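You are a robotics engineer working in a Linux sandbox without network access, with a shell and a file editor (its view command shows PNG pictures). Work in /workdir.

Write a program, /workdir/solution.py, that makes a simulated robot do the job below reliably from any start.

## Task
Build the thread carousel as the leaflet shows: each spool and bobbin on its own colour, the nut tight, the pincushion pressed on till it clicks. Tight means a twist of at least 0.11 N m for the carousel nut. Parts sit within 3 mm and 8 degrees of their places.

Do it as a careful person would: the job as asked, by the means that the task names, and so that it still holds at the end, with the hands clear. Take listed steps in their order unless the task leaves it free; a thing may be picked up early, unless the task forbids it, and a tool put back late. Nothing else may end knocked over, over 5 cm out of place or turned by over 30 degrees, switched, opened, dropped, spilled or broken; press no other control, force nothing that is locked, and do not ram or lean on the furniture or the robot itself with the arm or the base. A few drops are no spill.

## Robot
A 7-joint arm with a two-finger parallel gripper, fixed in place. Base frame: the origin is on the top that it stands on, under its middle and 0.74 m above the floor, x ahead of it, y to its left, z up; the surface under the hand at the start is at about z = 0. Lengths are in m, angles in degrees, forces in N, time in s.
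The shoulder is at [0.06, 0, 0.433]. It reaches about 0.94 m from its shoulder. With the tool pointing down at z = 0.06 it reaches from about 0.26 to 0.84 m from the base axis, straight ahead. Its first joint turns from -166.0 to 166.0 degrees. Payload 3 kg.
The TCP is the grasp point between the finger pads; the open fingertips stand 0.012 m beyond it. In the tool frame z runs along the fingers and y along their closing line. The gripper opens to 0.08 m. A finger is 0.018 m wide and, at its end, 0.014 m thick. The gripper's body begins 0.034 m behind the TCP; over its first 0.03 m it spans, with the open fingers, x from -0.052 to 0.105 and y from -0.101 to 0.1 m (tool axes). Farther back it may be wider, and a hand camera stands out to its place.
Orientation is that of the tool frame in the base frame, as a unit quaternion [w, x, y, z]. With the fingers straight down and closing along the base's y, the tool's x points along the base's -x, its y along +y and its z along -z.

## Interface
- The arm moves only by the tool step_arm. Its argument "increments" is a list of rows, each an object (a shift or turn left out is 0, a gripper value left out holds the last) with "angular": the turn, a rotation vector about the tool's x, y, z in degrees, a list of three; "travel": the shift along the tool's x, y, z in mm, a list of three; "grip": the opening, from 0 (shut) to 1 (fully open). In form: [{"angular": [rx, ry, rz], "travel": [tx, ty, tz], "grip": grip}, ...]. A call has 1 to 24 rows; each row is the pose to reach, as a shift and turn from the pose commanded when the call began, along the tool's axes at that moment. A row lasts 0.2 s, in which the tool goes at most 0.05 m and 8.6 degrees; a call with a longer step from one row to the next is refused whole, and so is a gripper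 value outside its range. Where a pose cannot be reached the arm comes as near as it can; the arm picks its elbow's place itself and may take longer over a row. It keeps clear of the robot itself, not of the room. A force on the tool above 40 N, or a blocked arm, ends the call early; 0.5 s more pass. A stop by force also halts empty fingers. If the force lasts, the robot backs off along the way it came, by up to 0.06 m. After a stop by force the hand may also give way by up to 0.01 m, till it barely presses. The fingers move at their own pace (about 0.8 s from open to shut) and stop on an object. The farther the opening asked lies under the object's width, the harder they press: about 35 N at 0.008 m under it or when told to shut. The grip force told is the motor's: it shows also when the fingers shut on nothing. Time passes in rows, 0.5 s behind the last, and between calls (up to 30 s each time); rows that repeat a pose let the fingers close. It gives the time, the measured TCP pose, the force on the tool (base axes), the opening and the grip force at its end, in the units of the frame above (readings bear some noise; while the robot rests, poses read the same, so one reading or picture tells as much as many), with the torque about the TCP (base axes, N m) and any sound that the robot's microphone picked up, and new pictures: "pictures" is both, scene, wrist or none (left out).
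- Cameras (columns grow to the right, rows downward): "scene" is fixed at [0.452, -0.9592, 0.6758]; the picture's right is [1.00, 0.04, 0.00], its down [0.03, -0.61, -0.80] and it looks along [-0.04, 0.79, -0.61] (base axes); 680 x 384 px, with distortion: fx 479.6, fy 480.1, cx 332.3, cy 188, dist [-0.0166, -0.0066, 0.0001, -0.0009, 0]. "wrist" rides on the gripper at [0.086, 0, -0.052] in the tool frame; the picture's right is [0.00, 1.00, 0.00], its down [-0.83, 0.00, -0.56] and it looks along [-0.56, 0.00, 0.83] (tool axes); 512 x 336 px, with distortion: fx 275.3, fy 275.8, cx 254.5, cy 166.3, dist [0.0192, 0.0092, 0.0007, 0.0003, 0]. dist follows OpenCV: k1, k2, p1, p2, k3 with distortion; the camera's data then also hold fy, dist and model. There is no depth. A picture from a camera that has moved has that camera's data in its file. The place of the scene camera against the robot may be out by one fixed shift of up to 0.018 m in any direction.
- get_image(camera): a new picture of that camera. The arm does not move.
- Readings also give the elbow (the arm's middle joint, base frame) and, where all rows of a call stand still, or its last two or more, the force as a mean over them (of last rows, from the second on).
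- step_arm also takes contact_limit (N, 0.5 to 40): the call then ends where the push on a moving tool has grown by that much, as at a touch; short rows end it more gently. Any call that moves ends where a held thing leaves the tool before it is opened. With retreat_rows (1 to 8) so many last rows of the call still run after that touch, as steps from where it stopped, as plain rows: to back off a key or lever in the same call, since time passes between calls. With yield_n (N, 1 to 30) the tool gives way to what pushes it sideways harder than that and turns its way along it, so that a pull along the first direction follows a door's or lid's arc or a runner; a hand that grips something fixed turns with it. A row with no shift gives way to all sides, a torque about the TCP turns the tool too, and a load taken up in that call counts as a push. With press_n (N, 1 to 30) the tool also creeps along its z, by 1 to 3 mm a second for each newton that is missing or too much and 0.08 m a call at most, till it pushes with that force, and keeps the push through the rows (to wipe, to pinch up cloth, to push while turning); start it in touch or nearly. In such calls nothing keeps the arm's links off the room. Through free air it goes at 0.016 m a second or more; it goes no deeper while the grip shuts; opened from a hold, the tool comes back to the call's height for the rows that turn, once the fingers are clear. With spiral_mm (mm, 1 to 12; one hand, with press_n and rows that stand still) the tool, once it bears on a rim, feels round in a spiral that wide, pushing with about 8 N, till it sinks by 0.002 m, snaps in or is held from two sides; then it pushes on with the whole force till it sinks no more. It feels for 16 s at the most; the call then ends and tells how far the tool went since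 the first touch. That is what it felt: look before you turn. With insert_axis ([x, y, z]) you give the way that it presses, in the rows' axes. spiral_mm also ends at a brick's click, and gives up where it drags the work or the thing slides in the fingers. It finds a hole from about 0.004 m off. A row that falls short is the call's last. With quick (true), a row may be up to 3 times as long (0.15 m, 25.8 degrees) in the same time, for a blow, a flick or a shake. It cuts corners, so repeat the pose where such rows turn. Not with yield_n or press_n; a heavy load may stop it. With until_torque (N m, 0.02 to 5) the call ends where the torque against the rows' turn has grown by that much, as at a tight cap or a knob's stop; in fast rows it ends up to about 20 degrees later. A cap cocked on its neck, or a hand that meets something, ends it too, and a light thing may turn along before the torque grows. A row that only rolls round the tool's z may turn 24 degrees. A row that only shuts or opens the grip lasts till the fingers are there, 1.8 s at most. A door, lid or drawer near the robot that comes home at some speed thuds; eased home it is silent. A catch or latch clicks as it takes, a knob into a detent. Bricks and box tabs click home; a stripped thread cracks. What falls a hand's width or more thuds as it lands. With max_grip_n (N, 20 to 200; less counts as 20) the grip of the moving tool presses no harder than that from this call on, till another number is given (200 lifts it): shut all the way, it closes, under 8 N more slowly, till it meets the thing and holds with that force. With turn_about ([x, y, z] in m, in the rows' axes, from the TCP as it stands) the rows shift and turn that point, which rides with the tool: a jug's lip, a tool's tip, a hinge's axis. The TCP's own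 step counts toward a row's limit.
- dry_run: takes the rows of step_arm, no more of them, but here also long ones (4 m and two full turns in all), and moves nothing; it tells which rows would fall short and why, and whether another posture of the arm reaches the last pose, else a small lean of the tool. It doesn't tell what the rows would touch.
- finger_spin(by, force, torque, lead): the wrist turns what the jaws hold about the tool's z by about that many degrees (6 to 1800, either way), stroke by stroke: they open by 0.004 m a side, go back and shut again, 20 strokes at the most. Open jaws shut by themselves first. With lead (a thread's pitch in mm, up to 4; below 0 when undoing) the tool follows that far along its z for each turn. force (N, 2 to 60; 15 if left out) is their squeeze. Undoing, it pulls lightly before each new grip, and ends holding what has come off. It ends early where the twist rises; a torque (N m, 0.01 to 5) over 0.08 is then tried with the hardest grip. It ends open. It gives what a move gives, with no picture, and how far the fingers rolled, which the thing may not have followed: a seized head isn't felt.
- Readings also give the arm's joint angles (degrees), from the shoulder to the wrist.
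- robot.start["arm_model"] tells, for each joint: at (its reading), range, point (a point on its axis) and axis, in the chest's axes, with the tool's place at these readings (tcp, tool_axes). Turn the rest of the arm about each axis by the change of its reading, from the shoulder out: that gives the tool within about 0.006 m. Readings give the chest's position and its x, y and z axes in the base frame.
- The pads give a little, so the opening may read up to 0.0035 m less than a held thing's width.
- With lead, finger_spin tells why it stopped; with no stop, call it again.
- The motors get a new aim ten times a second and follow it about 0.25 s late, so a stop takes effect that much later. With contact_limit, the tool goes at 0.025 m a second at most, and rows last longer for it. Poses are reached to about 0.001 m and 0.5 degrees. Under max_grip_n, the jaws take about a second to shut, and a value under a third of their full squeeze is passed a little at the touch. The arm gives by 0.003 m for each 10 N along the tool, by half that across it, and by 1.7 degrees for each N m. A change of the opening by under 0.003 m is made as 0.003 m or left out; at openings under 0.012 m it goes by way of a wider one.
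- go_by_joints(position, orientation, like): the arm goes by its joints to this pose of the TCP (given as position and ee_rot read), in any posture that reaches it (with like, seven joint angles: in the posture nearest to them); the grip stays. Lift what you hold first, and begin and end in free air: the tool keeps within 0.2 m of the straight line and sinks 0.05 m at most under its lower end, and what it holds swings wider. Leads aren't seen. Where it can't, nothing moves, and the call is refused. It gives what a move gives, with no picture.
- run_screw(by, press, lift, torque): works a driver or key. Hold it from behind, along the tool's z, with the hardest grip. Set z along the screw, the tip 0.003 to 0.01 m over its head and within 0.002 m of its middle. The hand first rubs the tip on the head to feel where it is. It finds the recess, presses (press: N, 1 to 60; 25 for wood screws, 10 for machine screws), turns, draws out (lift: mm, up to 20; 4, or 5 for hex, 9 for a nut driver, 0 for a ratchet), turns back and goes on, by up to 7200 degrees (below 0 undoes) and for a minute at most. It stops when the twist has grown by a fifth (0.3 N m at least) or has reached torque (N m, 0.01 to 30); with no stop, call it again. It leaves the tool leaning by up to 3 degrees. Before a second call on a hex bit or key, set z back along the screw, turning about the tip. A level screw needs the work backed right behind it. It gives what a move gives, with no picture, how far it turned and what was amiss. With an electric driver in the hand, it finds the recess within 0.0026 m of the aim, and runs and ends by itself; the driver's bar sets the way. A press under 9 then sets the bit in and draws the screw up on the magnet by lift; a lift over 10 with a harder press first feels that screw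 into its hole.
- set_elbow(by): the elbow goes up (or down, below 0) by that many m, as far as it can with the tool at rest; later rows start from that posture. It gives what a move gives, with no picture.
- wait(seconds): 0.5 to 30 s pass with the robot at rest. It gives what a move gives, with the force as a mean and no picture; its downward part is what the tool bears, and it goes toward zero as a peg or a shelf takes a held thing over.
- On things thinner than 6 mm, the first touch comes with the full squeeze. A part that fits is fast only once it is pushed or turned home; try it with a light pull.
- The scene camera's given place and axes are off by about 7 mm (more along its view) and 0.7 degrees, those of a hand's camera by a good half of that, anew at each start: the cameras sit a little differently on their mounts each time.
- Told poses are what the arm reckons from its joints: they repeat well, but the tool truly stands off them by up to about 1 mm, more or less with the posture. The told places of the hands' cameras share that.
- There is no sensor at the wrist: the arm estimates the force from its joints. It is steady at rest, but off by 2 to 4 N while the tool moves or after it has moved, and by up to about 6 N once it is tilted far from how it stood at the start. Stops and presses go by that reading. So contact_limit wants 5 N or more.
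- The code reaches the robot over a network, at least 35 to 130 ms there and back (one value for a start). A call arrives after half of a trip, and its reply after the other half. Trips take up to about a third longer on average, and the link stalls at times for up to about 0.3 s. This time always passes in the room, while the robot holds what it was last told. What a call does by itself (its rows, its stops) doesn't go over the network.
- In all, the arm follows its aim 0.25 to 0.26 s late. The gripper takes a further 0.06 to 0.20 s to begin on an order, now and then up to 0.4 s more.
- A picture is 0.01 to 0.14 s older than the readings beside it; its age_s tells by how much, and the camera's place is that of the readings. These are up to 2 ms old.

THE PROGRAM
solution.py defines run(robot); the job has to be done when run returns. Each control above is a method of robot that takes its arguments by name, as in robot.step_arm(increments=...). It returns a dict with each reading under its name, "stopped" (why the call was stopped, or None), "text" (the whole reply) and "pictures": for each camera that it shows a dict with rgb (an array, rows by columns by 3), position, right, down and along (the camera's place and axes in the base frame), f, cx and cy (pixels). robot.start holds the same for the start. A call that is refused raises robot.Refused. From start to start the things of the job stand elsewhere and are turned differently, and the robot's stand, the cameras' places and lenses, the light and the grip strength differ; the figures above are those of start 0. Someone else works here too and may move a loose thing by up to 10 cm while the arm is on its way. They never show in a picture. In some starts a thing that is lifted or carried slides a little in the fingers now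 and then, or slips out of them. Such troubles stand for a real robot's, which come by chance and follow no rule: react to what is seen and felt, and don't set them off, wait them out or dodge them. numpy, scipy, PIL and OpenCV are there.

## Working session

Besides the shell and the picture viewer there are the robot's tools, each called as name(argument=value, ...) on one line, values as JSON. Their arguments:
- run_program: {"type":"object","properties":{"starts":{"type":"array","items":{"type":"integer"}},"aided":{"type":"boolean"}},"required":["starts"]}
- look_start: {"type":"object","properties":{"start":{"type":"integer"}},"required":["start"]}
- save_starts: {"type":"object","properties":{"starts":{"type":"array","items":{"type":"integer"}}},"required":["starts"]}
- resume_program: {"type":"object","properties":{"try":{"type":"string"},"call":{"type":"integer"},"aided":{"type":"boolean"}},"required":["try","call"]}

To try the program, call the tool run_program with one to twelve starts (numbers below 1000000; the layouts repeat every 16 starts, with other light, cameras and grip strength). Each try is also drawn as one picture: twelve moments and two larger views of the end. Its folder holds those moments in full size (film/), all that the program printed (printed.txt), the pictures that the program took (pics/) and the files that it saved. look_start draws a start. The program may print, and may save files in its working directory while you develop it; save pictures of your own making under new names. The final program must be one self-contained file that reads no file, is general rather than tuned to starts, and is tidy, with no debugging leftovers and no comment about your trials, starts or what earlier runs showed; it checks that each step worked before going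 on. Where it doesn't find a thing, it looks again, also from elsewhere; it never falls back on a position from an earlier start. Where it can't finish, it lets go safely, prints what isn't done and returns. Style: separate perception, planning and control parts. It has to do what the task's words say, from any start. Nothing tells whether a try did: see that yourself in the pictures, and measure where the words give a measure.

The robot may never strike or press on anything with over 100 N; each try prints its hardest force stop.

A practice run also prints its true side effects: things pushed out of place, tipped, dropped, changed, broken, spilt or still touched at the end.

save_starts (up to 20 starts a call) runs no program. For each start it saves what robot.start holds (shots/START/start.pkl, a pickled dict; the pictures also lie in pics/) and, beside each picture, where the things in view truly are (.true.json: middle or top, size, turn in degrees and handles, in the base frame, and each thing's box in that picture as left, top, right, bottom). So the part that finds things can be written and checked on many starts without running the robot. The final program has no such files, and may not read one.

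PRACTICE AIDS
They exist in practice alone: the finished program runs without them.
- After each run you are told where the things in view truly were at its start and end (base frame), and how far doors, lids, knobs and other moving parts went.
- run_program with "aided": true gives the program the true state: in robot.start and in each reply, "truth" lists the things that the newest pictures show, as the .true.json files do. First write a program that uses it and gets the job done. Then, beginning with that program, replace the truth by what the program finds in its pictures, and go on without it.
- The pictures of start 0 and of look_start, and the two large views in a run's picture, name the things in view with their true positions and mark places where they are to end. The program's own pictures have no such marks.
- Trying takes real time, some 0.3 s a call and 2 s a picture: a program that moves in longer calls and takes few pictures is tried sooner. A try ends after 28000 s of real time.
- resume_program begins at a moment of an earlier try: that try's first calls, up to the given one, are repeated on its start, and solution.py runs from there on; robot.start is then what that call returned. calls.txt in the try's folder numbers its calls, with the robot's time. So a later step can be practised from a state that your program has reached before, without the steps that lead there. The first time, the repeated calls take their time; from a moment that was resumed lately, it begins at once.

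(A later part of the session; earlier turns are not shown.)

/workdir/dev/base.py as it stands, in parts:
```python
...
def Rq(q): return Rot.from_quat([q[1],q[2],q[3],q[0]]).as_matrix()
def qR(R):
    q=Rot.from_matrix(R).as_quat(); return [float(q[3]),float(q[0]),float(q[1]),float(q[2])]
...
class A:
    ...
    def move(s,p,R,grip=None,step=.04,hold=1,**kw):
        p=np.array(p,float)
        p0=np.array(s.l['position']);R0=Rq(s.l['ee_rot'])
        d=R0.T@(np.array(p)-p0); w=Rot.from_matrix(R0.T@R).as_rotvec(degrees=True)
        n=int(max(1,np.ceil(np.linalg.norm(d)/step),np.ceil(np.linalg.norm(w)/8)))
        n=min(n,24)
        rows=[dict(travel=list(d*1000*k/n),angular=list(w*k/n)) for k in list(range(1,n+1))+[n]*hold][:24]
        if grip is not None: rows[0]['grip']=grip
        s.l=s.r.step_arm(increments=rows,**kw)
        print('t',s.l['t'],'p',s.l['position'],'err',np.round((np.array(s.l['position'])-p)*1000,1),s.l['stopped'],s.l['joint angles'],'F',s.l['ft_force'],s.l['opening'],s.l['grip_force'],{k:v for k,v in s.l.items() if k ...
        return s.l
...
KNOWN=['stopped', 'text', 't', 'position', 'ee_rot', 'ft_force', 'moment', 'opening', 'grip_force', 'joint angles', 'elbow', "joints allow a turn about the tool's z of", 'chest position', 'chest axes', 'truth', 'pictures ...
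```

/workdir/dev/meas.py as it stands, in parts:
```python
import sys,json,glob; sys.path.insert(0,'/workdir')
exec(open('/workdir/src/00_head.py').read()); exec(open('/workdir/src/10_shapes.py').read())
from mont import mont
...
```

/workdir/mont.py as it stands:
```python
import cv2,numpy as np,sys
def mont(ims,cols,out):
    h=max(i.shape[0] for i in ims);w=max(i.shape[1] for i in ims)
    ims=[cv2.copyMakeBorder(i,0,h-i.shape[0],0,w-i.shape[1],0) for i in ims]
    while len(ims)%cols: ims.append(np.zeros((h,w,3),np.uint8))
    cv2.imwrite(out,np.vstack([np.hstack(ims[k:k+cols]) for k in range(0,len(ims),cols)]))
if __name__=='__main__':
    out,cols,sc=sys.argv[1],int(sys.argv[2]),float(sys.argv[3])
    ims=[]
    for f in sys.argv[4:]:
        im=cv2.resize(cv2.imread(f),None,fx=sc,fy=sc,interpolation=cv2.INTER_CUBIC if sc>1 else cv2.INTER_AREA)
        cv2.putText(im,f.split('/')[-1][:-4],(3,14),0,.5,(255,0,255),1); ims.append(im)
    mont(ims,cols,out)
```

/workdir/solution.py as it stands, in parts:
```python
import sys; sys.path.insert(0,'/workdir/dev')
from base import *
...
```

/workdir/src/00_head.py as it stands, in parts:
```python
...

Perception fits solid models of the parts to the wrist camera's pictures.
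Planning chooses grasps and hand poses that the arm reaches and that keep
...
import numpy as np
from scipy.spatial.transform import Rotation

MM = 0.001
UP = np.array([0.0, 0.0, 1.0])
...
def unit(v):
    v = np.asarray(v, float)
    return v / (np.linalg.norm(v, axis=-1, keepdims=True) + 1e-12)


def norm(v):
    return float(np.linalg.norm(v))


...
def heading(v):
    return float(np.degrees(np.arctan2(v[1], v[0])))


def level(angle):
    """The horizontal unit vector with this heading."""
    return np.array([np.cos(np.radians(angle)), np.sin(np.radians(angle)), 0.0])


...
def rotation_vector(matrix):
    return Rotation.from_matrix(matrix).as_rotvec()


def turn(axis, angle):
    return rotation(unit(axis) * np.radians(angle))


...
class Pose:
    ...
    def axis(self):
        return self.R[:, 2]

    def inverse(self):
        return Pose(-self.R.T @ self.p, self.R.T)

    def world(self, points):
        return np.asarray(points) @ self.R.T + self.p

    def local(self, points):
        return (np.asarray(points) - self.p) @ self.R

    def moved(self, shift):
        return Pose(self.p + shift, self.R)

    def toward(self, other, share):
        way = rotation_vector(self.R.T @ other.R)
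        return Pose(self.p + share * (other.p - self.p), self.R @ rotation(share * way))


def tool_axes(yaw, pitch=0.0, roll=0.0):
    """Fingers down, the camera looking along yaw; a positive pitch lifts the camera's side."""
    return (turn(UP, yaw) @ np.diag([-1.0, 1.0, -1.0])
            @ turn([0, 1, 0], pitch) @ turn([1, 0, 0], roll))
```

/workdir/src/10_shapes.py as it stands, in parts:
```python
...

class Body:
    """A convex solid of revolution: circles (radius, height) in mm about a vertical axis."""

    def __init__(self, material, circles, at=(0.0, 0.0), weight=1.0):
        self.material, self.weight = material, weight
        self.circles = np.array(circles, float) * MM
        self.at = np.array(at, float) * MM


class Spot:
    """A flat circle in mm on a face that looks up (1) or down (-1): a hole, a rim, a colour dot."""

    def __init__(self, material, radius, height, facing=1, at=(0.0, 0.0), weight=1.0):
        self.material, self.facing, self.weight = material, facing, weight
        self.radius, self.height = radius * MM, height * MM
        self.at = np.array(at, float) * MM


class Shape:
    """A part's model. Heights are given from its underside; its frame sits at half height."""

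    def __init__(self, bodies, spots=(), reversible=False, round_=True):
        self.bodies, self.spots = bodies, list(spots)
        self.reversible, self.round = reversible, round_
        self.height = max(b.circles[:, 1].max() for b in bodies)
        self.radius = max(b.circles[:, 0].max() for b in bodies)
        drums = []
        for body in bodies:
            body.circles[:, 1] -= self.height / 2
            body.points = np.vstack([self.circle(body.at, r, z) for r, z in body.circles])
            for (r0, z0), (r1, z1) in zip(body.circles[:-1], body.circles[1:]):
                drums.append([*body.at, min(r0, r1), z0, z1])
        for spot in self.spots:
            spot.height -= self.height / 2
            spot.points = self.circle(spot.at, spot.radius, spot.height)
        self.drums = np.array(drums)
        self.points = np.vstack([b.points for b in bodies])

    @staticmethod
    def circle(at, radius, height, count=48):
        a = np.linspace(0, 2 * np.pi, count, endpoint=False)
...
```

View /workdir/v/a.png

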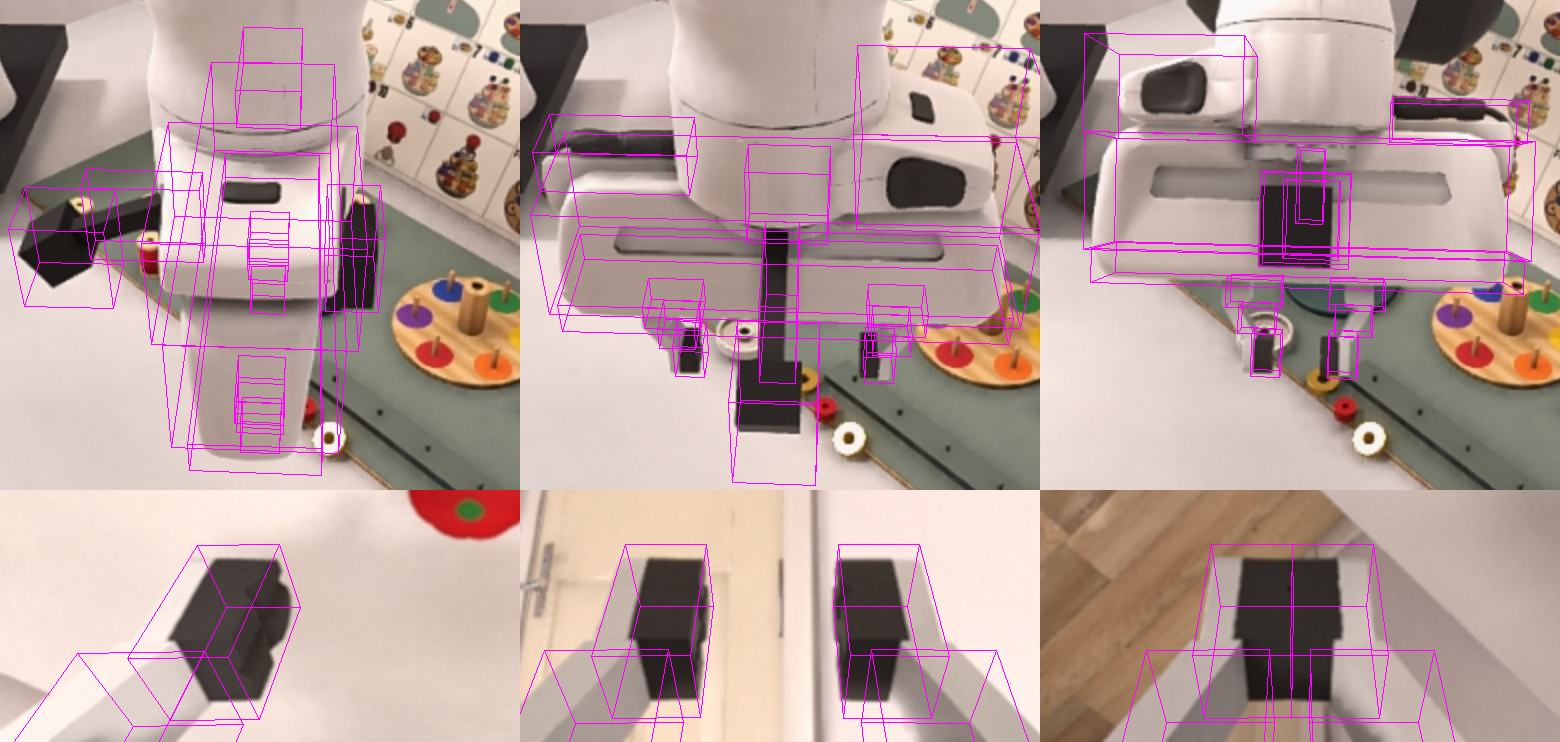

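```bash
cd /workdir
cat > src/40_kin.py <<'EOF'

# =============================================================================
# Planning: the arm's joints
# =============================================================================

def cross(a, b):
    return a[..., [1, 2, 0]] * b[..., [2, 0, 1]] - a[..., [2, 0, 1]] * b[..., [1, 2, 0]]


class Kinematics:
    """Forward and inverse kinematics of many postures at once, angles in radians."""

    STIFFNESS = np.array([0.3, 0.05, 1.0, 0.05, 0.4, 0.1, 0.03])
    LIMIT_MARGIN = np.radians([8, 5, 8, 4, 8, 5, 8])

    def __init__(self, start):
        model = start["arm_model"]
        chest = Pose(np.array(start["chest position"]), np.array(start["chest axes"]).T)
        self.zero = np.radians(model["at"])
        self.low, self.high = np.radians(model["range"]).T + np.outer([1, -1], self.LIMIT_MARGIN)
        self.points = chest.world(model["point"])
        self.axes = unit(model["axis"]) @ chest.R.T
        self.tool = chest @ Pose(np.array(model["tcp"]), np.array(model["tool_axes"]).T)
        self.spin = np.array([np.cross(np.eye(3), axis) for axis in self.axes])

    def forward(self, q):
        """Joint points, joint axes, tool positions and tool axes for each row of q."""
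        q = np.atleast_2d(q) - self.zero
        sin, cos = np.sin(q)[..., None, None], np.cos(q)[..., None, None]
        turns = np.eye(3) + sin * self.spin + (1 - cos) * (self.spin @ self.spin)
        R, t = np.tile(np.eye(3), (len(q), 1, 1)), np.zeros((len(q), 3))
        points, axes = np.empty((2, len(q), 7, 3))
        for j in range(7):
            points[:, j], axes[:, j] = R @ self.points[j] + t, R @ self.axes[j]
            R = R @ turns[:, j]
            t = points[:, j] - R @ self.points[j]
        return points, axes, R @ self.tool.p + t, R @ self.tool.R

    def converge(self, q, p, R, liked=None, steps=30):
        """Moves postures q to the tool poses; with liked, the spare freedom leans to that posture."""
        q = np.array(q)
        give = 1 / self.STIFFNESS if liked is not None else np.ones(7)
        for step in range(steps + 1):
            points, axes, at, frame = self.forward(q)
            miss = np.hstack([p - at, 0.3 * Rotation.from_matrix(
                R @ frame.transpose(0, 2, 1)).as_rotvec()])
            size = np.linalg.norm(miss, axis=1)
            if step == steps or (liked is None and size.max() < 2e-4):
                break
            J = np.concatenate([cross(axes, at[:, None] - points), 0.3 * axes], 2).transpose(0, 2, 1)
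            drift = np.zeros_like(q)
            if liked is not None and step < steps - 6:
                tight = np.maximum(self.low + 0.3 - q, 0) - np.maximum(q - self.high + 0.3, 0)
                drift = 0.3 * (liked - q) + 1.0 * tight * give
                drift /= np.maximum(1, np.abs(drift).max(1, keepdims=True) / 0.3)
            free = (J * (give * np.where((q <= self.low) | (q >= self.high), 0.02, 1))[:, None])
            damping = (1e-4 + 0.1 * size ** 2)[:, None, None] * np.eye(6)
            pull = np.linalg.solve(free @ J.transpose(0, 2, 1) + damping,
                                   miss[..., None] - J @ drift[..., None])
            change = drift + (free.transpose(0, 2, 1) @ pull)[..., 0]
            change /= np.maximum(1, np.abs(change).max(1, keepdims=True) / 0.5)
            q = np.clip(q + change, self.low, self.high)
        return q, size < 1e-3

    def solve(self, poses):
        """An elbow-up posture for each pose and its cost, which is infinite where none exists."""
        p, R = np.array([t.p for t in poses]), np.array([t.R for t in poses])
        wrist = p - 0.2 * R[:, :, 2] - self.points[0]
        bearing = np.arctan2(wrist[:, 1], wrist[:, 0])
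        roll = bearing - np.arctan2(-R[:, 0, 1], R[:, 1, 1])
        middle = (self.low[6] + self.high[6]) / 2
        liked = np.tile(np.radians([0.0, 30, 0, 115, 0, 35, 0]), (len(poses), 1))
        liked[:, 0] = bearing
        liked[:, 6] = (roll - middle + np.pi) % (2 * np.pi) - np.pi + middle
        q, reached = self.converge(liked, p, R, liked)
        tight = np.maximum(self.low + 0.25 - q, 0) + np.maximum(q - self.high + 0.25, 0)
        stretched = np.maximum(np.radians(45) - q[:, 3], 0)
        cost = (0.5 * (q - liked) ** 2 @ self.STIFFNESS + 16 * (tight ** 2).sum(1)
                + 5 * stretched ** 2)
        return q, np.where(reached, cost, np.inf)

    def follow(self, q, poses):
        """The postures along a path of tool poses, or None where the arm cannot follow it."""
        postures = []
        for pose in poses:
            found, reached = self.converge(q[None], pose.p[None], pose.R[None], steps=12)
            if not reached[0]:
                return None
            q = found[0]
            postures.append(q)
        return np.array(postures)

    def links(self, q):
        """Balls (x, y, z, radius) that cover the forearm and the wrist in each posture."""
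        points, axes, at, frame = self.forward(q)
        elbow, wrist, side = points[:, 3], points[:, 4], axes[:, 5]
        balls = [(elbow + share * (wrist - elbow), 0.08) for share in (0, 0.25, 0.5, 0.75)]
        balls += [(wrist + offset * side, 0.062) for offset in (-0.06, 0, 0.06)]
        balls += [(at - back * frame[:, :, 2], 0.052) for back in (0.14, 0.18, 0.22, 0.26)]
        return np.stack([np.column_stack([c, np.full(len(c), r)]) for c, r in balls], 1)

EOF
cat > dev/t1.py <<'EOF'
import sys; sys.path.insert(0,'/workdir/dev')
from base import *
exec(open('/workdir/src/00_head.py').read()); exec(open('/workdir/src/40_kin.py').read())
def run(robot):
    K=Kinematics(robot.start); last=robot.start
    def rep(l,T,tag):
        R=Rq(l['ee_rot']); s=f"{tag} t {l['t']} err {np.round((np.array(l['position'])-T.p)*1e3,1)} {np.round(np.degrees(rotation_vector(T.R.T@R)),2)} q {l['joint angles']} F {l['ft_force']}"
        if l.get('pictures'):
            w=l['pictures']['wrist']; c=Pose(np.array(l['position']),R).inverse()@Pose(w['position'],np.column_stack([w['right'],w['down'],w['along']])); s+=f" cam {np.round(c.p*1e3,1)}"
        print(s,{k:v for k,v in l.items() if k not in KNOWN+['mean force']})
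    for p,yaw,pit in [([.45,.1,.35],0,0),([.25,.15,.25],170,0),([.8,.2,.25],20,-20),([.45,.2,.25],-90,45),([.45,.1,.25],60,65),([.3,.1,.25],90,-25)]:
        T=Pose(np.array(p),tool_axes(yaw,pit)); t=time.time(); q,c=K.solve([T]); print('plan',np.degrees(q).round(1),c,time.time()-t)
        if not np.isfinite(c[0]): continue
        t=time.time()
        try: l=robot.go_by_joints(position=p,orientation=qR(T.R),like=np.degrees(q[0]).tolist())
        except robot.Refused as e: print('refused',e); continue
        rep(l,T,'joints %.1f'%(time.time()-t))
        l=robot.step_arm(increments=[{}],pictures='wrist'); rep(l,T,' hold')
        d=T.R.T@[0,0,-.06]; l=robot.step_arm(increments=[dict(travel=(d*1e3*k/3).tolist()) for k in (1,2,3)],pictures='wrist'); T=T.moved([0,0,-.06]); rep(l,T,' down')
        print('   predicted',np.degrees(K.follow(q[0],[T])).round(1))
        l=robot.step_arm(increments=[{}],pictures='wrist'); rep(l,T,' hold')
        d=T.R.T@(T.p-l['position']); l=robot.step_arm(increments=[dict(travel=(d*1e3).tolist())]*2); rep(l,T,' corr')
        d=T.R.T@[0,0,.06]; l=robot.step_arm(increments=[dict(travel=(d*1e3*k/3).tolist()) for k in (1,2,3)])
EOF
cp dev/t1.py solution.py
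```

```text
(no output)
```

run_program(starts=[14], aided=true)

```text
start 14: the program ran to its end; ended at 30 s after 24 calls; force stops 0; side effects: none; picture: runs/005_start14/film.png
truly, at the start (base frame, m): carousel foot middle [0.487, 0.262, 0.085], turned 0.0 degrees; bearing ring middle [0.23, 0.147, 0.012], turned -25.0 degrees; bearing ring middle [0.291, 0.239, 0.012], turned -155.0 degrees; large tier middle [0.657, 0.327, 0.039], turned 0.0 degrees; cotton spool middle [0.577, 0.167, 0.029], turned -28.0 degrees; cotton spool middle [0.449, 0.161, 0.029], turned 86.0 degrees; cotton spool middle [0.344, 0.114, 0.021], turned -38.0 degrees; cotton spool middle [0.212, 0.211, 0.029], turned 179.0 degrees; cotton spool middle [0.349, 0.272, 0.029], turned 74.0 degrees; cotton spool middle [0.24, 0.38, 0.029], turned -149.0 degrees; small tier middle [0.382, 0.367, 0.026], turned 0.0 degrees; machine bobbin middle [0.272, 0.118, 0.01], turned 0.0 degrees; machine bobbin middle [0.686, 0.218, 0.014], turned -112.0 degrees; machine bobbin middle [0.764, 0.237, 0.014], turned 144.0 degrees; machine bobbin middle [0.817, 0.192, 0.018], turned 57.0 degrees; button dish middle [0.502, 0.382, 0.014], turned 0.0 degrees
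truly, at the end (base frame, m): carousel foot middle [0.487, 0.262, 0.085], turned 0.0 degrees; bearing ring middle [0.23, 0.147, 0.012], turned -25.0 degrees; bearing ring middle [0.291, 0.239, 0.012], turned -155.0 degrees; large tier middle [0.657, 0.327, 0.039], turned 0.0 degrees; cotton spool middle [0.577, 0.167, 0.029], turned -28.0 degrees; cotton spool middle [0.449, 0.161, 0.029], turned 86.0 degrees; cotton spool middle [0.344, 0.114, 0.021], turned -38.0 degrees; cotton spool middle [0.212, 0.211, 0.029], turned 179.0 degrees; cotton spool middle [0.349, 0.272, 0.029], turned 74.0 degrees; cotton spool middle [0.24, 0.38, 0.029], turned -149.0 degrees; small tier middle [0.382, 0.367, 0.026], turned 0.0 degrees; machine bobbin middle [0.272, 0.118, 0.01], turned 0.0 degrees; machine bobbin middle [0.686, 0.218, 0.014], turned -112.0 degrees; machine bobbin middle [0.764, 0.237, 0.014], turned 144.0 degrees; machine bobbin middle [0.817, 0.192, 0.018], turned 57.0 degrees; button dish middle [0.502, 0.382, 0.014], turned 0.0 degrees
27.9 -7.1]] [0.00722167] 0.006310462951660156
joints 0.6 t 8.8 err [-0.4  0.1 -0.4] [-0.    0.12  0.  ] q [14.0, 42.2, 1.2, 90.0, 2.0, 28.0, -6.8] F [-2.4, -1.0, 1.0] {}
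 hold t 9.6 err [-0.4 -0.1  0. ] [0.04 0.   0.11] q [14.0, 42.2, 1.2, 90.1, 2.0, 27.8, -6.8] F [-1.9, -1.3, 1.8] cam [ 86.2  -0.6 -52.1] {}
 down t 10.8 err [-0.3  0.   0.1] [0.04 0.   0.11] q [13.9, 48.6, 1.4, 88.6, 1.9, 22.9, -7.0] F [-1.2, -1.2, 1.0] cam [ 86.3  -0.4 -51.7] {}
   predicted [[14.1 48.6  1.2 88.5  2.4 23.  -7.3]]
 hold t 11.7 err [-0.5  0.  -0.2] [0.04 0.   0.11] q [13.9, 48.6, 1.4, 88.6, 1.9, 22.9, -7.0] F [-1.0, -1.3, 0.8] cam [ 86.3  -0.5 -51.8] {}
 corr t 12.7 err [ 0.  -0.2 -0.1] [0.04 0.   0.11] q [13.9, 48.7, 1.4, 88.5, 1.9, 23.0, -7.0] F [-1.1, -0.9, 0.5] {}
plan [[ 14.2   2.5   2.6 149.7  77.6  43.7  40.2]] [0.40090959] 0.006778240203857422
joints 0.6 t 16.5 err [-0.8  0.4 -0.4] [0.09 0.08 0.21] q [12.8, 2.5, 4.1, 149.8, 77.6, 43.8, 40.3] F [-1.2, 0.1, -0.8] {}
 hold t 17.4 err [-0.5  0.3 -0.5] [ 0.19 -0.03  0.17] q [12.7, 2.6, 4.1, 149.7, 77.4, 43.8, 40.4] F [-1.1, 0.4, 0.0] cam [ 86.3   0.3 -52.7] {}
 down t 18.8 err [ 0.  -0.3 -0.4] [0.15 0.08 0.06] q [12.5, 13.3, 4.6, 146.5, 85.0, 41.9, 29.7] F [-2.8, -0.8, -0.2] cam [ 86.1   0.2 -52.6] {}
   predicted [[ 14.3  13.2   3.  146.5  85.5  42.   29.5]]
 hold t 19.6 err [-0.1 -0.1 -0.3] [0.15 0.08 0.06] q [12.5, 13.2, 4.6, 146.5, 85.0, 41.8, 29.7] F [-2.3, -0.8, -0.3] cam [ 86.1   0.2 -52.6] {}
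 corr t 20.7 err [-0.1 -0.2 -0.3] [0.15 0.08 0.06] q [12.5, 13.2, 4.6, 146.5, 85.0, 41.8, 29.7] F [-2.5, -0.8, -0.2] {}
plan [[ 32.   26.8  -3.2 117.7 -27.1  95.6 -18.5]] [0.10404651] 0.006794929504394531
joints 0.6 t 25.2 err [0.3 0.  0.2] [ 0.06 -0.21 -0.07] q [30.5, 26.6, -1.7, 117.9, -27.6, 95.7, -18.1] F [-1.0, 0.2, 0.6] {}
 hold t 26.1 err [0.2 0.  0.1] [ 0.06 -0.21 -0.07] q [30.5, 26.6, -1.7, 117.9, -27.6, 95.7, -18.1] F [-1.0, 0.3, 0.6] cam [ 86.5  -0.2 -51.5] {}
 down t 27.3 err [ 0.2 -0.1  0.1] [-0.09 -0.07  0.06] q [30.0, 34.4, -1.6, 116.0, -27.6, 90.6, -15.5] F [0.6, -1.6, 2.1] cam [ 86.4  -0.3 -51.8] {}
   predicted [[ 31.6  34.4  -3.1 116.1 -27.   90.2 -16.1]]
 hold t 28.2 err [ 0.  -0.3  0.1] [-0.04 -0.1  -0.02] q [30.0, 34.3, -1.6, 116.2, -27.6, 90.4, -15.5] F [1.2, -1.0, 2.8] cam [ 86.4  -0.3 -51.8] {}
 corr t 29.2 err [ 0.  -0.3  0.1] [-0.04 -0.1  -0.02] q [30.0, 34.3, -1.6, 116.2, -27.6, 90.4, -15.5] F [1.2, -1.0, 2.8] {}
plan [[ -37.4  -59.1   64.2  170.    84.    76.  -133.3]] [inf] 0.005812406539916992
```

```bash
cd /workdir; head -12 runs/005_start14/printed.txt | cut -c1-200
```

```text
plan [[ 14.4 -18.5  -0.  151.5  -0.   47.   14.4]] [0.03027149] 0.006315708160400391
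joints 0.2 t 1.1 err [0.1 0.  0.2] [ 0.11 -0.11 -0.11] q [13.8, -18.6, 0.6, 151.6, 0.1, 46.9, 14.2] F [0.2, 0.2, 0.5] {}
 hold t 1.9 err [0.2 0.1 0. ] [ 0.11  0.   -0.11] q [13.8, -18.5, 0.6, 151.5, 0.2, 47.0, 14.2] F [0.4, 0.3, 0.4] cam [ 86.   -0.4 -52.1] {}
 down t 3.1 err [0.2 0.  0.5] [ 0.    0.   -0.11] q [13.6, -10.8, 0.8, 154.7, 0.2, 36.1, 14.2] F [-1.4, 0.4, 1.6] cam [ 86.3  -0.4 -51.8] {}
   predicted [[ 14.4 -10.8  -0.  154.7  -0.   36.1  14.4]]
 hold t 3.9 err [-0.1 -0.2 -0.4] [ 0.11  0.   -0.11] q [13.6, -10.8, 0.8, 154.8, 0.2, 36.0, 14.2] F [-0.2, 0.9, 2.3] cam [ 86.2  -0.5 -51.9] {}
 corr t 5.0 err [-0.2 -0.1  0.7] [ 0.11  0.   -0.11] q [13.6, -10.9, 0.8, 154.7, 0.2, 36.2, 14.2] F [-2.0, 0.4, 1.0] {}
plan [[  39.1  -44.    -1.6  170.    -1.7   40.3 -130.7]] [inf] 0.0061376094818115234
plan [[14.1 42.3  1.  89.9  2.3 27.9 -7.1]] [0.00722167] 0.006310462951660156
joints 0.6 t 8.8 err [-0.4  0.1 -0.4] [-0.    0.12  0.  ] q [14.0, 42.2, 1.2, 90.0, 2.0, 28.0, -6.8] F [-2.4, -1.0, 1.0] {}
 hold t 9.6 err [-0.4 -0.1  0. ] [0.04 0.   0.11] q [14.0, 42.2, 1.2, 90.1, 2.0, 27.8, -6.8] F [-1.9, -1.3, 1.8] cam [ 86.2  -0.6 -52.1] {}
 down t 10.8 err [-0.3  0.   0.1] [0.04 0.   0.11] q [13.9, 48.6, 1.4, 88.6, 1.9, 22.9, -7.0] F [-1.2, -1.2, 1.0] cam [ 86.3  -0.4 -51.7] {}
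```

```bash
cd /workdir
python3 - <<'EOF'
import re
s=open('src/10_shapes.py').read()
i=s.index('class Body:')
s=s[:i]+'''class Body:
    """A convex solid of revolution: circles (radius, height) in mm about a vertical axis."""

    def __init__(self, material, circles, at=(0.0, 0.0), weight=1.0):
        self.material, self.weight = material, weight
        self.circles = np.array(circles, float) * MM
        self.at = np.array(at, float) * MM


class Spot:
    """A flat circle in mm on a face that looks up (1) or down (-1): a hole, a rim, a colour dot."""

    def __init__(self, material, radius, height, facing=1, at=(0.0, 0.0), weight=1.0):
        self.material, self.facing, self.weight = material, facing, weight
        self.radius, self.height = radius * MM, height * MM
        self.at = np.array(at, float) * MM


class Shape:
    """A part's model. Heights are given from its underside; its frame sits at half height."""

    def __init__(self, bodies, spots=(), reversible=False):
        self.bodies, self.spots, self.reversible = bodies, list(spots), reversible
        self.height = max(b.circles[:, 1].max() for b in bodies)
        self.radius = max(b.circles[:, 0].max() for b in bodies)
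        self.reach = np.hypot(self.radius, self.height / 2)
        self.pegs = {}
        inner, outer = [], []
        for body in bodies:
            body.circles[:, 1] -= self.height / 2
            body.points = np.vstack([circle(body.at, r, z) for r, z in body.circles])
            for (r0, z0), (r1, z1) in zip(body.circles[:-1], body.circles[1:]):
                inner.append([*body.at, min(r0, r1), z0, z1])
            outer.append([*body.at, body.circles[:, 0].max(), *body.circles[[0, -1], 1]])
        for spot in self.spots:
            spot.height -= self.height / 2
            spot.points = circle(spot.at, spot.radius, spot.height)
        # Rows of (x, y, radius, bottom, top): drums that lie inside the part, and that enclose it.
        self.inner, self.outer = np.array(inner), np.array(outer)
        self.points = np.vstack([b.points for b in bodies])


def circle(at, radius, height, count=48):
    a = np.linspace(0, 2 * np.pi, count, endpoint=False)
    radius = radius * (1 + (np.pi / count) ** 2 / 3)
    return np.column_stack([at[0] + radius * np.cos(a), at[1] + radius * np.sin(a),
                            np.full(count, height)])


def drum(material, radius, low, high, **options):
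    return Body(material, [(radius, low), (radius, high)], **options)


def spool_shape(colour):
    return Shape([drum("wood", 14.5, 0, 3), drum(colour, 13.4, 3, 39), drum("wood", 14.5, 39, 42)],
                 [Spot("hole", 3.35, 42), Spot("hole", 3.35, 0, -1)], reversible=True)


def bobbin_shape(colour):
    return Shape([drum(colour, 10.3, 0, 1), drum(colour, 9.5, 1, 11), drum(colour, 10.3, 11, 12)],
                 [Spot("hole", 2.9, 12), Spot("hole", 2.9, 0, -1)], reversible=True)


def tier_shape(radius, plate, height, colours, peg_circle, dot, peg, peg_top):
    bodies = [drum("wood", radius, 0, plate), drum("wood", 12.5, plate, height, weight=0.5)]
    spots = [Spot("hole", 5.3, height - 0.5, weight=0.5)]
    places = [peg_circle * level(360.0 * k / len(colours))[:2] for k in range(len(colours))]
    for colour, at in zip(colours, places):
        bodies.append(Body("wood", [(peg, plate), (peg, peg_top - 2), (peg - 1, peg_top)], at, 0.5))
        spots.append(Spot(colour, dot, plate + 0.2, at=at))
    shape = Shape(bodies, spots)
    shape.pegs = {c: np.array([*at, plate - height / 2]) * MM for c, at in zip(colours, places)}
    shape.peg_length = (peg_top - plate) * MM
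    return shape


SPOOL_COLOURS = ("red", "orange", "yellow", "green", "blue", "purple")
BOBBIN_COLOURS = ("red", "yellow", "green", "blue")
RING = Shape([Body("brass", [(14.2, 0), (14.9, 0.7), (14.9, 7.3), (14.2, 8)])],
             [Spot("hole", 5.4, 7.8), Spot("hole", 5.4, 0.2, -1)], reversible=True)
SHAPES = {
    "foot": Shape([Body("teal", [(62, 0), (62, 7), (60, 9.5), (12, 16)]), drum("steel", 4.9, 16, 138),
                   Body("steel", [(3.9, 138), (3.9, 152), (3, 154)])]),
    "first ring": RING,
    "second ring": RING,
    "large tier": tier_shape(76, 7.8, 62, SPOOL_COLOURS, 55, 17.6, 2.95, 34),
    "small tier": tier_shape(52, 6.8, 36, BOBBIN_COLOURS, 36, 13.3, 2.6, 18),
    "dish": Shape([drum("white", 28, 0, 12)],
                  [Spot("rim", 25.2, 12), Spot("rim", 8.7, 12), Spot("hole", 5.0, 11.8)]),
    "nut": Shape([drum("brown", 8, 0, 4), drum("brown", 14.7, 4, 19),
                  Body("brown", [(5.8, 19), (5.8, 28.5), (4.8, 30)])]),
    "pincushion": Shape([drum("brown", 17.5, 0, 11),
                         Body("red", [(16, 11), (21.5, 15), (24.2, 19.5), (25, 24.5), (24, 29.5),
                                      (21, 34.5), (15.5, 38.3), (8, 40), (3, 40.3)])],
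                        [Spot("green", 4.7, 40.3)]),
    **{f"{colour} spool": spool_shape(colour) for colour in SPOOL_COLOURS},
    **{f"{colour} bobbin": bobbin_shape(colour) for colour in BOBBIN_COLOURS},
}

# The work board and what stands round it, as boxes (x0, x1, y0, y1, z0, z1) in mm.
# The mat's frame lies on the table under its middle, with y toward the leaflet.
MAT = np.array([-350, 350, -150, 150, 0, 8]) * MM
RACK = np.array([98, 322, -121, -87, 8, 18]) * MM
RACK_PINS = [np.array([x - 2, x + 2, -107, -103, 18, 27]) * MM for x in (132, 188, 244, 298)]
WALL = np.array([-1500, 1500, 420, 900, 0, 2000]) * MM
# The leaflet's frame: x along its lower edge, y up the sheet, z out of its face.
LEAFLET = np.array([-210, 210, 0, 303, -6, 0]) * MM
LEAFLET_LEAN = 61.5
LEAFLET_PLACE = np.array([-15, 203, 2]) * MM

# The robot: its plate and trunk in the base frame, the hand in the tool frame.
ROBOT_BODY = np.array([[-200, 150, -140, 225, 0, 102], [-110, 145, -95, 95, 100, 520]]) * MM
HAND = np.array([[-25, 25, -101, 101, -50, -34], [-32, 32, -104, 104, -105, -50],
                 [-52, -32, -20, 20, -88, -46], [32, 85, -7, 7, -102, -64],
                 [-36, 36, -104, -40, -150, -105], [-15, 15, 40, 104, -125, -105]]) * MM
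FINGER = np.array([[-9, 9, 0, 14, -9, 12], [-10.5, 10.5, 3, 22, -22, -9],
                   [-10.5, 10.5, 0, 28, -34, -22]]) * MM
CAMERA = Pose(np.array([86.3, 0, -52]) * MM,
              np.array([[0, -0.8264, -0.5631], [1, 0, 0], [0, -0.5631, 0.8264]]))
CAMERA_CASE = np.array([-16, 16, -14, 14, -27, 0]) * MM
FULL_OPENING = 0.08


def finger_boxes(opening):
    right = FINGER + np.array([0, 0, 1, 1, 0, 0]) * opening / 2
    return np.vstack([right, right[:, [0, 1, 3, 2, 4, 5]] * [1, 1, -1, -1, 1, 1]])


def corners(box):
    return np.array([[x, y, z] for x in box[:2] for y in box[2:4] for z in box[4:]])

'''
open('src/10_shapes.py','w').write(s)
EOF
cat > src/45_world.py <<'EOF'

# =============================================================================
# Planning: room for the hand
# =============================================================================

class World:
    """What is believed to stand where: the mat, the leaflet and the pose of each part."""

    def __init__(self):
        self.mat = None
        self.leaflet = None
        self.parts = {}

    def ground(self, point):
        x, y, _ = self.mat.local(point)
        for box in (RACK, MAT):
            if box[0] <= x <= box[1] and box[2] <= y <= box[3]:
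                return box[5]
        return 0.0

    def others(self, *names):
        return [(SHAPES[n], pose) for n, pose in self.parts.items() if n not in names]

    def obstacles(self, *without):
        solids = Solids()
        solids.add_box(Pose(np.zeros(3)), np.array([-3, 3, -3, 3, -1, 0]), 0)
        solids.add_box(self.mat, MAT, 0)
        for box in [RACK, *RACK_PINS]:
            solids.add_box(self.mat, box, 1 * MM)
        solids.add_box(self.mat, WALL, 20 * MM)
        solids.add_box(self.leaflet, LEAFLET, 7 * MM)
        for box in ROBOT_BODY:
            solids.add_box(Pose(np.zeros(3)), box, 8 * MM, robot=True)
        for shape, pose in self.others(*without):
            solids.add_part(shape, pose, 1 * MM)
        return solids


class Solids:
    """Boxes and drums, each with the berth that it is to be given."""

    def __init__(self):
        self.rows = []
        self.table = None

    def add_box(self, pose, box, berth, robot=False):
        low, high = box[::2], box[1::2]
        self.rows.append((pose.world((low + high) / 2), pose.R, (high - low) / 2, False, berth, robot))

    def add_part(self, shape, pose, berth):
        for x, y, radius, low, high in shape.outer:
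            half = np.array([radius, 1.0, (high - low) / 2])
            self.rows.append((pose.world([x, y, (low + high) / 2]), pose.R, half, True, berth, False))

    def distance(self, points, index):
        """From points (n, k, 3) to the solids index (n): the gaps (n, k) beyond the berth."""
        if self.table is None:
            self.table = [np.array(column) for column in zip(*self.rows)]
        centre, R, half, is_drum, berth, _ = (column[index] for column in self.table)
        q = np.abs((points - centre[:, None]) @ R)
        q[is_drum, :, 0] = np.hypot(q[is_drum, :, 0], q[is_drum, :, 1])
        q -= half[:, None]
        outside = np.maximum(q, 0)
        return (np.sqrt(np.einsum("nki,nki->nk", outside, outside))
                + np.minimum(q.max(2), 0) - berth[:, None])

    def link_gap(self, balls):
        """The least gap for each posture, given as balls (postures, k, 4)."""
        index = np.array([i for i, row in enumerate(self.rows) if not row[5]])
        flat = balls.reshape(-1, 4)
        gaps = self.distance(np.tile(flat[:, :3], (len(index), 1, 1)), index) - flat[:, 3]
        return gaps.min(0).reshape(balls.shape[:2]).min(1)

    def gap(self, cells, poses, enough=0.012):
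        """The least gap between a moving body and the solids, for each of its poses."""
        p, R = np.array([t.p for t in poses]), np.array([t.R for t in poses])
        index = np.arange(len(self.rows))
        near = self.distance(np.tile(p, (len(index), 1, 1)), index) < cells.reach + enough
        solid, pose = np.nonzero(near)
        centres = p[:, None] + cells.centres @ R.transpose(0, 2, 1)
        rough = self.distance(centres[pose], solid) - cells.radii - cells.berths
        pair, cell = np.nonzero(rough < enough)
        least = np.full(len(poses), enough)
        np.minimum.at(least, pose[pair], rough[pair, cell] + 2 * cells.radii[cell])
        worth = rough[pair, cell] < least[pose[pair]]
        worth &= least[pose[pair]] > -0.004
        solid, pose, cell = solid[pair[worth]], pose[pair[worth]], cell[worth]
        if len(cell):
            points = p[pose][:, None] + cells.points[cell] @ R[pose].transpose(0, 2, 1)
            np.minimum.at(least, pose, self.distance(points, solid).min(1) - cells.berths[cell])
        return least


class Cells:
    """A moving body as small bunches of points, each bunch with a berth of its own."""

    LATTICE = np.array([[x, y, z] for x in range(4) for y in range(4) for z in range(4)
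                        if {x, y, z} & {0, 3}]) / 3

    def __init__(self, bunches):
        self.points = np.array([points for points, _ in bunches])
        self.berths = np.array([berth for _, berth in bunches])
        self.centres = self.points.mean(1)
        self.radii = np.linalg.norm(self.points - self.centres[:, None], axis=2).max(1)
        self.reach = (np.linalg.norm(self.centres, axis=1) + self.radii + self.berths).max()

    @classmethod
    def of_box(cls, box, size, berth, pose=Pose(np.zeros(3))):
        span = box[1::2] - box[::2]
        count = np.ceil(span / size).astype(int)
        return [(pose.world(box[::2] + (np.array(cell) + cls.LATTICE) * span / count), berth)
                for cell in np.ndindex(*count)]

    @classmethod
    def of_part(cls, shape, pose, berth):
        points = []
        for x, y, radius, low, high in shape.outer:
            rings = [(radius, z) for z in np.linspace(low, high, int((high - low) / 0.006) + 2)]
            rings += [(r, z) for r in np.arange(0.003, radius, 0.006) for z in (low, high)]
            points += [circle((x, y), r, z, int(r / 0.0008) + 6) for r, z in rings]
        bunches, pending = [], [pose.world(np.vstack(points))]
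        while pending:
            group = pending.pop()
            if len(group) <= len(cls.LATTICE):
                bunches.append((np.resize(group, cls.LATTICE.shape), berth))
            else:
                pending += np.array_split(group[group[:, np.ptp(group, axis=0).argmax()].argsort()], 2)
        return bunches


HAND_BUNCHES = (Cells.of_box(CAMERA_CASE, 0.02, 3 * MM, CAMERA)
                + [bunch for k, box in enumerate(HAND)
                   for bunch in Cells.of_box(box, 0.021 if k < 3 else 0.028, 3 * MM)])


def hand_cells(opening, held=None):
    """The hand with its fingers this far apart, and the held part as (shape, pose in the tool)."""
    bunches = [bunch for box in finger_boxes(opening) for bunch in Cells.of_box(box, 0.0145, 1 * MM)]
    return Cells(HAND_BUNCHES + bunches + (Cells.of_part(*held, 0.0) if held else []))


def line(start, end, step=0.008, degrees=6.0):
    """Poses along the straight way from start to end, without the start."""
    spin = np.degrees(norm(rotation_vector(start.R.T @ end.R)))
    count = max(1, int(np.ceil(max(norm(end.p - start.p) / step, spin / degrees))))
    return [start.toward(end, (k + 1) / count) for k in range(count)]


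class Router:
    """Finds ways through free air, as postures that the joints pass through in straight lines."""

    BERTH = 0.015

    def __init__(self, kinematics, world):
        self.kinematics, self.world = kinematics, world

    def tool_poses(self, postures):
        _, _, at, frames = self.kinematics.forward(postures)
        return [Pose(p, R) for p, R in zip(at, frames)]

    def gaps(self, postures, cells, solids):
        return np.minimum(solids.gap(cells, self.tool_poses(postures), self.BERTH),
                          solids.link_gap(self.kinematics.links(postures)))

    def is_clear(self, a, b, cells, solids):
        """Near its ends a way may be as tight as the ends themselves."""
        count = int(np.abs(b - a) @ [0.7, 0.7, 0.4, 0.5, 0.25, 0.25, 0.12] / 0.025) + 3
        gaps = self.gaps(np.linspace(a, b, count), cells, solids)
        k = np.arange(count)
        asked = np.minimum(gaps[0] + 0.003 * k, gaps[-1] + 0.003 * k[::-1]) - 0.001
        return bool((gaps >= np.minimum(asked, self.BERTH - 1e-6)).all())

    def raised(self, posture):
        """Postures above this one, with the hand drawn toward the middle of its reach."""
        pose = self.tool_poses(posture)[0]
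        bearing, radius = level(heading(pose.p)), norm(pose.p[:2])
        found = []
        for lift, pull in ((0.05, 0), (0.11, 0), (0.18, 0), (0.06, 0.3), (0.14, 0.5), (0.24, 0.7)):
            goal = pose.moved(lift * UP + pull * (0.5 - radius) * bearing)
            path = self.kinematics.follow(posture, line(pose, goal, 0.06))
            if path is not None:
                found.append(path[-1])
        return found

    def route(self, start, goal, cells, solids):
        """The postures to pass after start, the last being goal; None if no way is found."""
        if self.is_clear(start, goal, cells, solids):
            return [goal]
        nodes = [start, goal, *self.raised(start), *self.raised(goal)]
        for share in (0.0, 0.5, 1.0):
            between = start + share * (goal - start)
            nodes.append(np.array([between[0], -0.1, 0, 2.2, 0, 0.9, between[6]]))
        nodes = [q for q, gap in zip(nodes, self.gaps(np.array(nodes), cells, solids))
                 if gap > self.BERTH - 1e-6 or q is start or q is goal]
        length = np.array([[0.3 + norm((a - b) * [1, 1, 1, 1, 0.5, 0.5, 0.2]) for a in nodes]
                           for b in nodes])
        tested = set()
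        while True:
            cost, before = dijkstra(np.where(np.isinf(length), 0, length), indices=0,
                                    return_predecessors=True)
            if np.isinf(cost[1]):
                return None
            order = [1]
            while order[0] != 0:
                order.insert(0, before[order[0]])
            for i, j in zip(order[:-1], order[1:]):
                if (i, j) not in tested and not self.is_clear(nodes[i], nodes[j], cells, solids):
                    length[i, j] = length[j, i] = np.inf
                    break
                tested.add((i, j))
            else:
                return [nodes[i] for i in order[1:]]

    def hops(self, start, goal):
        """Splits a move till the tool stays near the straight line in each piece."""
        at = np.array([t.p for t in self.tool_poses(np.linspace(start, goal, 7))])
        if np.linalg.norm(at - np.linspace(at[0], at[-1], 7), axis=1).max() < 0.045:
            return [goal]
        middle = (start + goal) / 2
        return self.hops(start, middle) + self.hops(middle, goal)

EOF
sed -i 's/^from scipy.spatial.transform import Rotation/from scipy.sparse.csgraph import dijkstra\nfrom scipy.spatial.transform import Rotation/' src/00_head.py
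cat > src/60_ctrl.py <<'EOF'

# =============================================================================
# Control
# =============================================================================

class Trouble(Exception):
    """A step did not go as planned; the caller may look again and retry."""


class Arm:
    """Moves the tool, keeping track of the pose that the robot was last told."""

    SHORT = "out of reach, approached as far as the arm can"

    def __init__(self, robot):
        self.robot = robot
        self.reading = robot.start
        self.told = self.pose
        self.heard = []

    @property
    def pose(self):
        w, x, y, z = self.reading["ee_rot"]
        return Pose(np.array(self.reading["position"]), Rotation.from_quat([x, y, z, w]).as_matrix())

    @property
    def posture(self):
        return np.radians(self.reading["joint angles"])

    @property
    def opening(self):
        return self.reading["opening"]

    def note(self, reading, told=None):
        """Takes in a reply; after a stop the robot aims at about where it stands."""
        self.reading = reading
        arrived = told is not None and not reading["stopped"] and self.SHORT not in reading
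        self.told = told if arrived else self.pose
        if reading.get("heard"):
            self.heard.append(reading["heard"])
        return arrived

    def rows(self, poses):
        steps = [self.told.inverse() @ pose for pose in poses]
        return [{"travel": (step.p / MM).tolist(),
                 "angular": np.degrees(rotation_vector(step.R)).tolist()} for step in steps]

    def can_follow(self, poses):
        return not self.robot.dry_run(increments=self.rows(poses)).get("would fall short")

    def follow(self, poses, opening=None, pictures="none", **options):
        """Runs one row for each pose. Returns whether the last one was reached without a stop."""
        for first in range(0, len(poses), 20):
            part = poses[first:first + 20]
            rows = self.rows(part)
            if opening is not None:
                rows[0]["grip"] = float(np.clip(opening / FULL_OPENING, 0, 1))
            shown = pictures if first + 20 >= len(poses) else "none"
            if not self.note(self.robot.step_arm(increments=rows, pictures=shown, **options), part[-1]):
                return False
        return True

    def move(self, pose, step=0.02, **options):
        """Goes straight to the pose, at most step in a row, and eases into it."""
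        path = line(self.told, pose, step)
        before = path[-2] if len(path) > 1 else self.told
        return self.follow(path[:-1] + [before.toward(pose, 0.75), pose, pose], **options)

    def rest(self, rows=1, **options):
        return self.follow([self.told] * rows, **options)

    def set_opening(self, opening, **options):
        self.rest(2, opening=opening, **options)

    def go_by_joints(self, pose, posture):
        x, y, z, w = Rotation.from_matrix(pose.R).as_quat().tolist()
        try:
            reading = self.robot.go_by_joints(position=pose.p.tolist(), orientation=[w, x, y, z],
                                              like=np.degrees(posture).tolist())
        except self.robot.Refused as refusal:
            raise Trouble(f"the arm cannot go there: {refusal}") from None
        if not self.note(reading, pose):
            raise Trouble(f"the arm stopped on its way: {reading['stopped']}")

EOF
cat > src/20_view.py <<'EOF'

# =============================================================================
# Perception: pictures
# =============================================================================

class Camera:
    """What is learnt about one camera: how it truly sits on its mount, and what it sees as white."""

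    def __init__(self):
        self.mount = Pose(np.zeros(3))
        self.white = np.ones(3, np.float32)


class View:
    """One picture with its geometry. With an opening, the fingers in it are masked."""

    def __init__(self, picture, camera, opening=None):
        self.camera = camera
        self.rgb = np.asarray(picture["rgb"])
        self.size = np.array(self.rgb.shape[1::-1])
        u, _, vt = np.linalg.svd(np.column_stack([picture[k] for k in ("right", "down", "along")]))
        self.told = Pose(np.array(picture["position"], float), u @ vt)
        self.f = np.array([picture["f"], picture.get("fy", picture["f"])])
        self.centre = np.array([picture["cx"], picture["cy"]])
        self.dist = np.array(picture.get("dist", np.zeros(5)), float)
        self.smooth = cv2.GaussianBlur(self.rgb.astype(np.float32) / 255, (0, 0), 0.6)
        self.cache = {}
        self.open = np.zeros(self.rgb.shape[:2], np.uint8)
        self.open[2:-2, 2:-2] = 1
        if opening is not None:
            for box in finger_boxes(opening):
                self.fill(self.open, self.tool.world(corners(box)), 0)

    @property
    def pose(self):
        return self.told @ self.camera.mount

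    @property
    def tool(self):
        return self.told @ CAMERA.inverse()

    def project(self, points):
        q = self.pose.local(points)
        xy = q[..., :2] / np.maximum(q[..., 2:], 1e-3)
        x, y = xy[..., 0], xy[..., 1]
        r2 = np.minimum(x * x + y * y, 3.0)
        k1, k2, p1, p2, k3 = self.dist
        bend = np.stack([2 * p1 * x * y + p2 * (r2 + 2 * x * x),
                         2 * p2 * x * y + p1 * (r2 + 2 * y * y)], -1)
        radial = 1 + r2 * (k1 + r2 * (k2 + r2 * k3))
        return np.clip((xy * radial[..., None] + bend) * self.f + self.centre, -1e4, 1e4)

    def rays(self, pixels):
        xy = cv2.undistortPoints(((np.reshape(pixels, (-1, 1, 2)) - self.centre) / self.f),
                                 np.eye(3), self.dist)[:, 0]
        return unit(np.column_stack([xy, np.ones(len(xy))])) @ self.pose.R.T

    def at_height(self, pixels, z):
        """Where the pixels' rays come down to this height."""
        rays, eye = self.rays(pixels), self.pose.p
        return eye + rays * (z - eye[2]) / np.minimum(rays[:, 2:], -0.05)

    def fill(self, mask, points, value):
        """Paints the outline of a convex thing."""
        points = points[self.pose.local(points)[:, 2] > 0.01]
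        if len(points) > 2:
            hull = cv2.convexHull(self.project(points).astype(np.float32))
            cv2.fillConvexPoly(mask, np.int32(hull * 16), value, cv2.LINE_8, 4)

    def shows(self, pixels):
        at = np.clip(np.rint(pixels).astype(int), 0, self.size - 1)
        return self.open[at[..., 1], at[..., 0]] > 0

    def sample(self, image, pixels):
        pixels = np.asarray(pixels, np.float32)
        flat = pixels.reshape(-1, pixels.shape[-2], 2)
        values = cv2.remap(image, flat, None, cv2.INTER_LINEAR, borderMode=cv2.BORDER_REPLICATE)
        return values.reshape(pixels.shape[:-1] + image.shape[2:])

    def channels(self):
        """Lightness and two colour differences, in which edges are measured."""
        if "channels" not in self.cache:
            mix = np.array([[1 / 3, 1 / 3, 1 / 3], [1, -1, 0], [0.5, 0.5, -1]], np.float32)
            self.cache["channels"] = self.smooth @ mix.T
        return self.cache["channels"]

EOF
cat > build.sh <<'EOF'
#!/bin/bash
cd /workdir; cat src/*.py | cat -s | python3 -c "
import sys,re
s=sys.stdin.read()
s=re.sub(r'\n+(?=(# ====+\n# \w|class |def |@dataclass))', '\n\n\n', s)
s=re.sub(r'(@\w+)\n+(?=class|def)', r'\1\n', s)
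open('/workdir/dev/core.py','w').write(s.rstrip()+'\n')"
EOF
chmod +x build.sh; ./build.sh; cd dev; cat > m7.py <<'EOF'
from core import *
import json,pickle
from mont import mont
def load(f,cam,opening=None):
    j=json.load(open(f[:-4]+'.json')); j['rgb']=cv2.imread(f)[...,::-1].copy(); return View(j,cam,opening)
cam=Camera(); cam.mount=Pose(*pickle.load(open('mount0.pkl','rb')))
M=Pose(np.array([.4847,-.177,0]),turn(UP,-45)); L=M@Pose(np.array([-.034,.203,.002]),turn([1,0,0],61.5))
x,y=np.meshgrid(np.arange(-.23,.23,.001),np.arange(.32,-.02,-.001)); P=L.world(np.dstack([x,y,0*x]))
ims=[]
for f in ['002_start0/pics/001','003_start0/pics/018','003_start0/pics/023']:
    v=load(f'/workdir/runs/{f}_wrist.png',cam); im=v.sample(v.rgb,v.project(P))[...,::-1].copy()
    for k in range(0,460,20): im[-6:,k+10]=(255,0,0) if (k-220)%100 else (0,0,255)
    for k in range(0,340,20): im[k,:6]=(255,0,0) if (k-320)%100 else (0,0,255)
    ims.append(im)
mont(ims,3,'/workdir/v/a.png')
EOF
cp ../mont.py .; python3 m7.py
```

```text
(no output)
```

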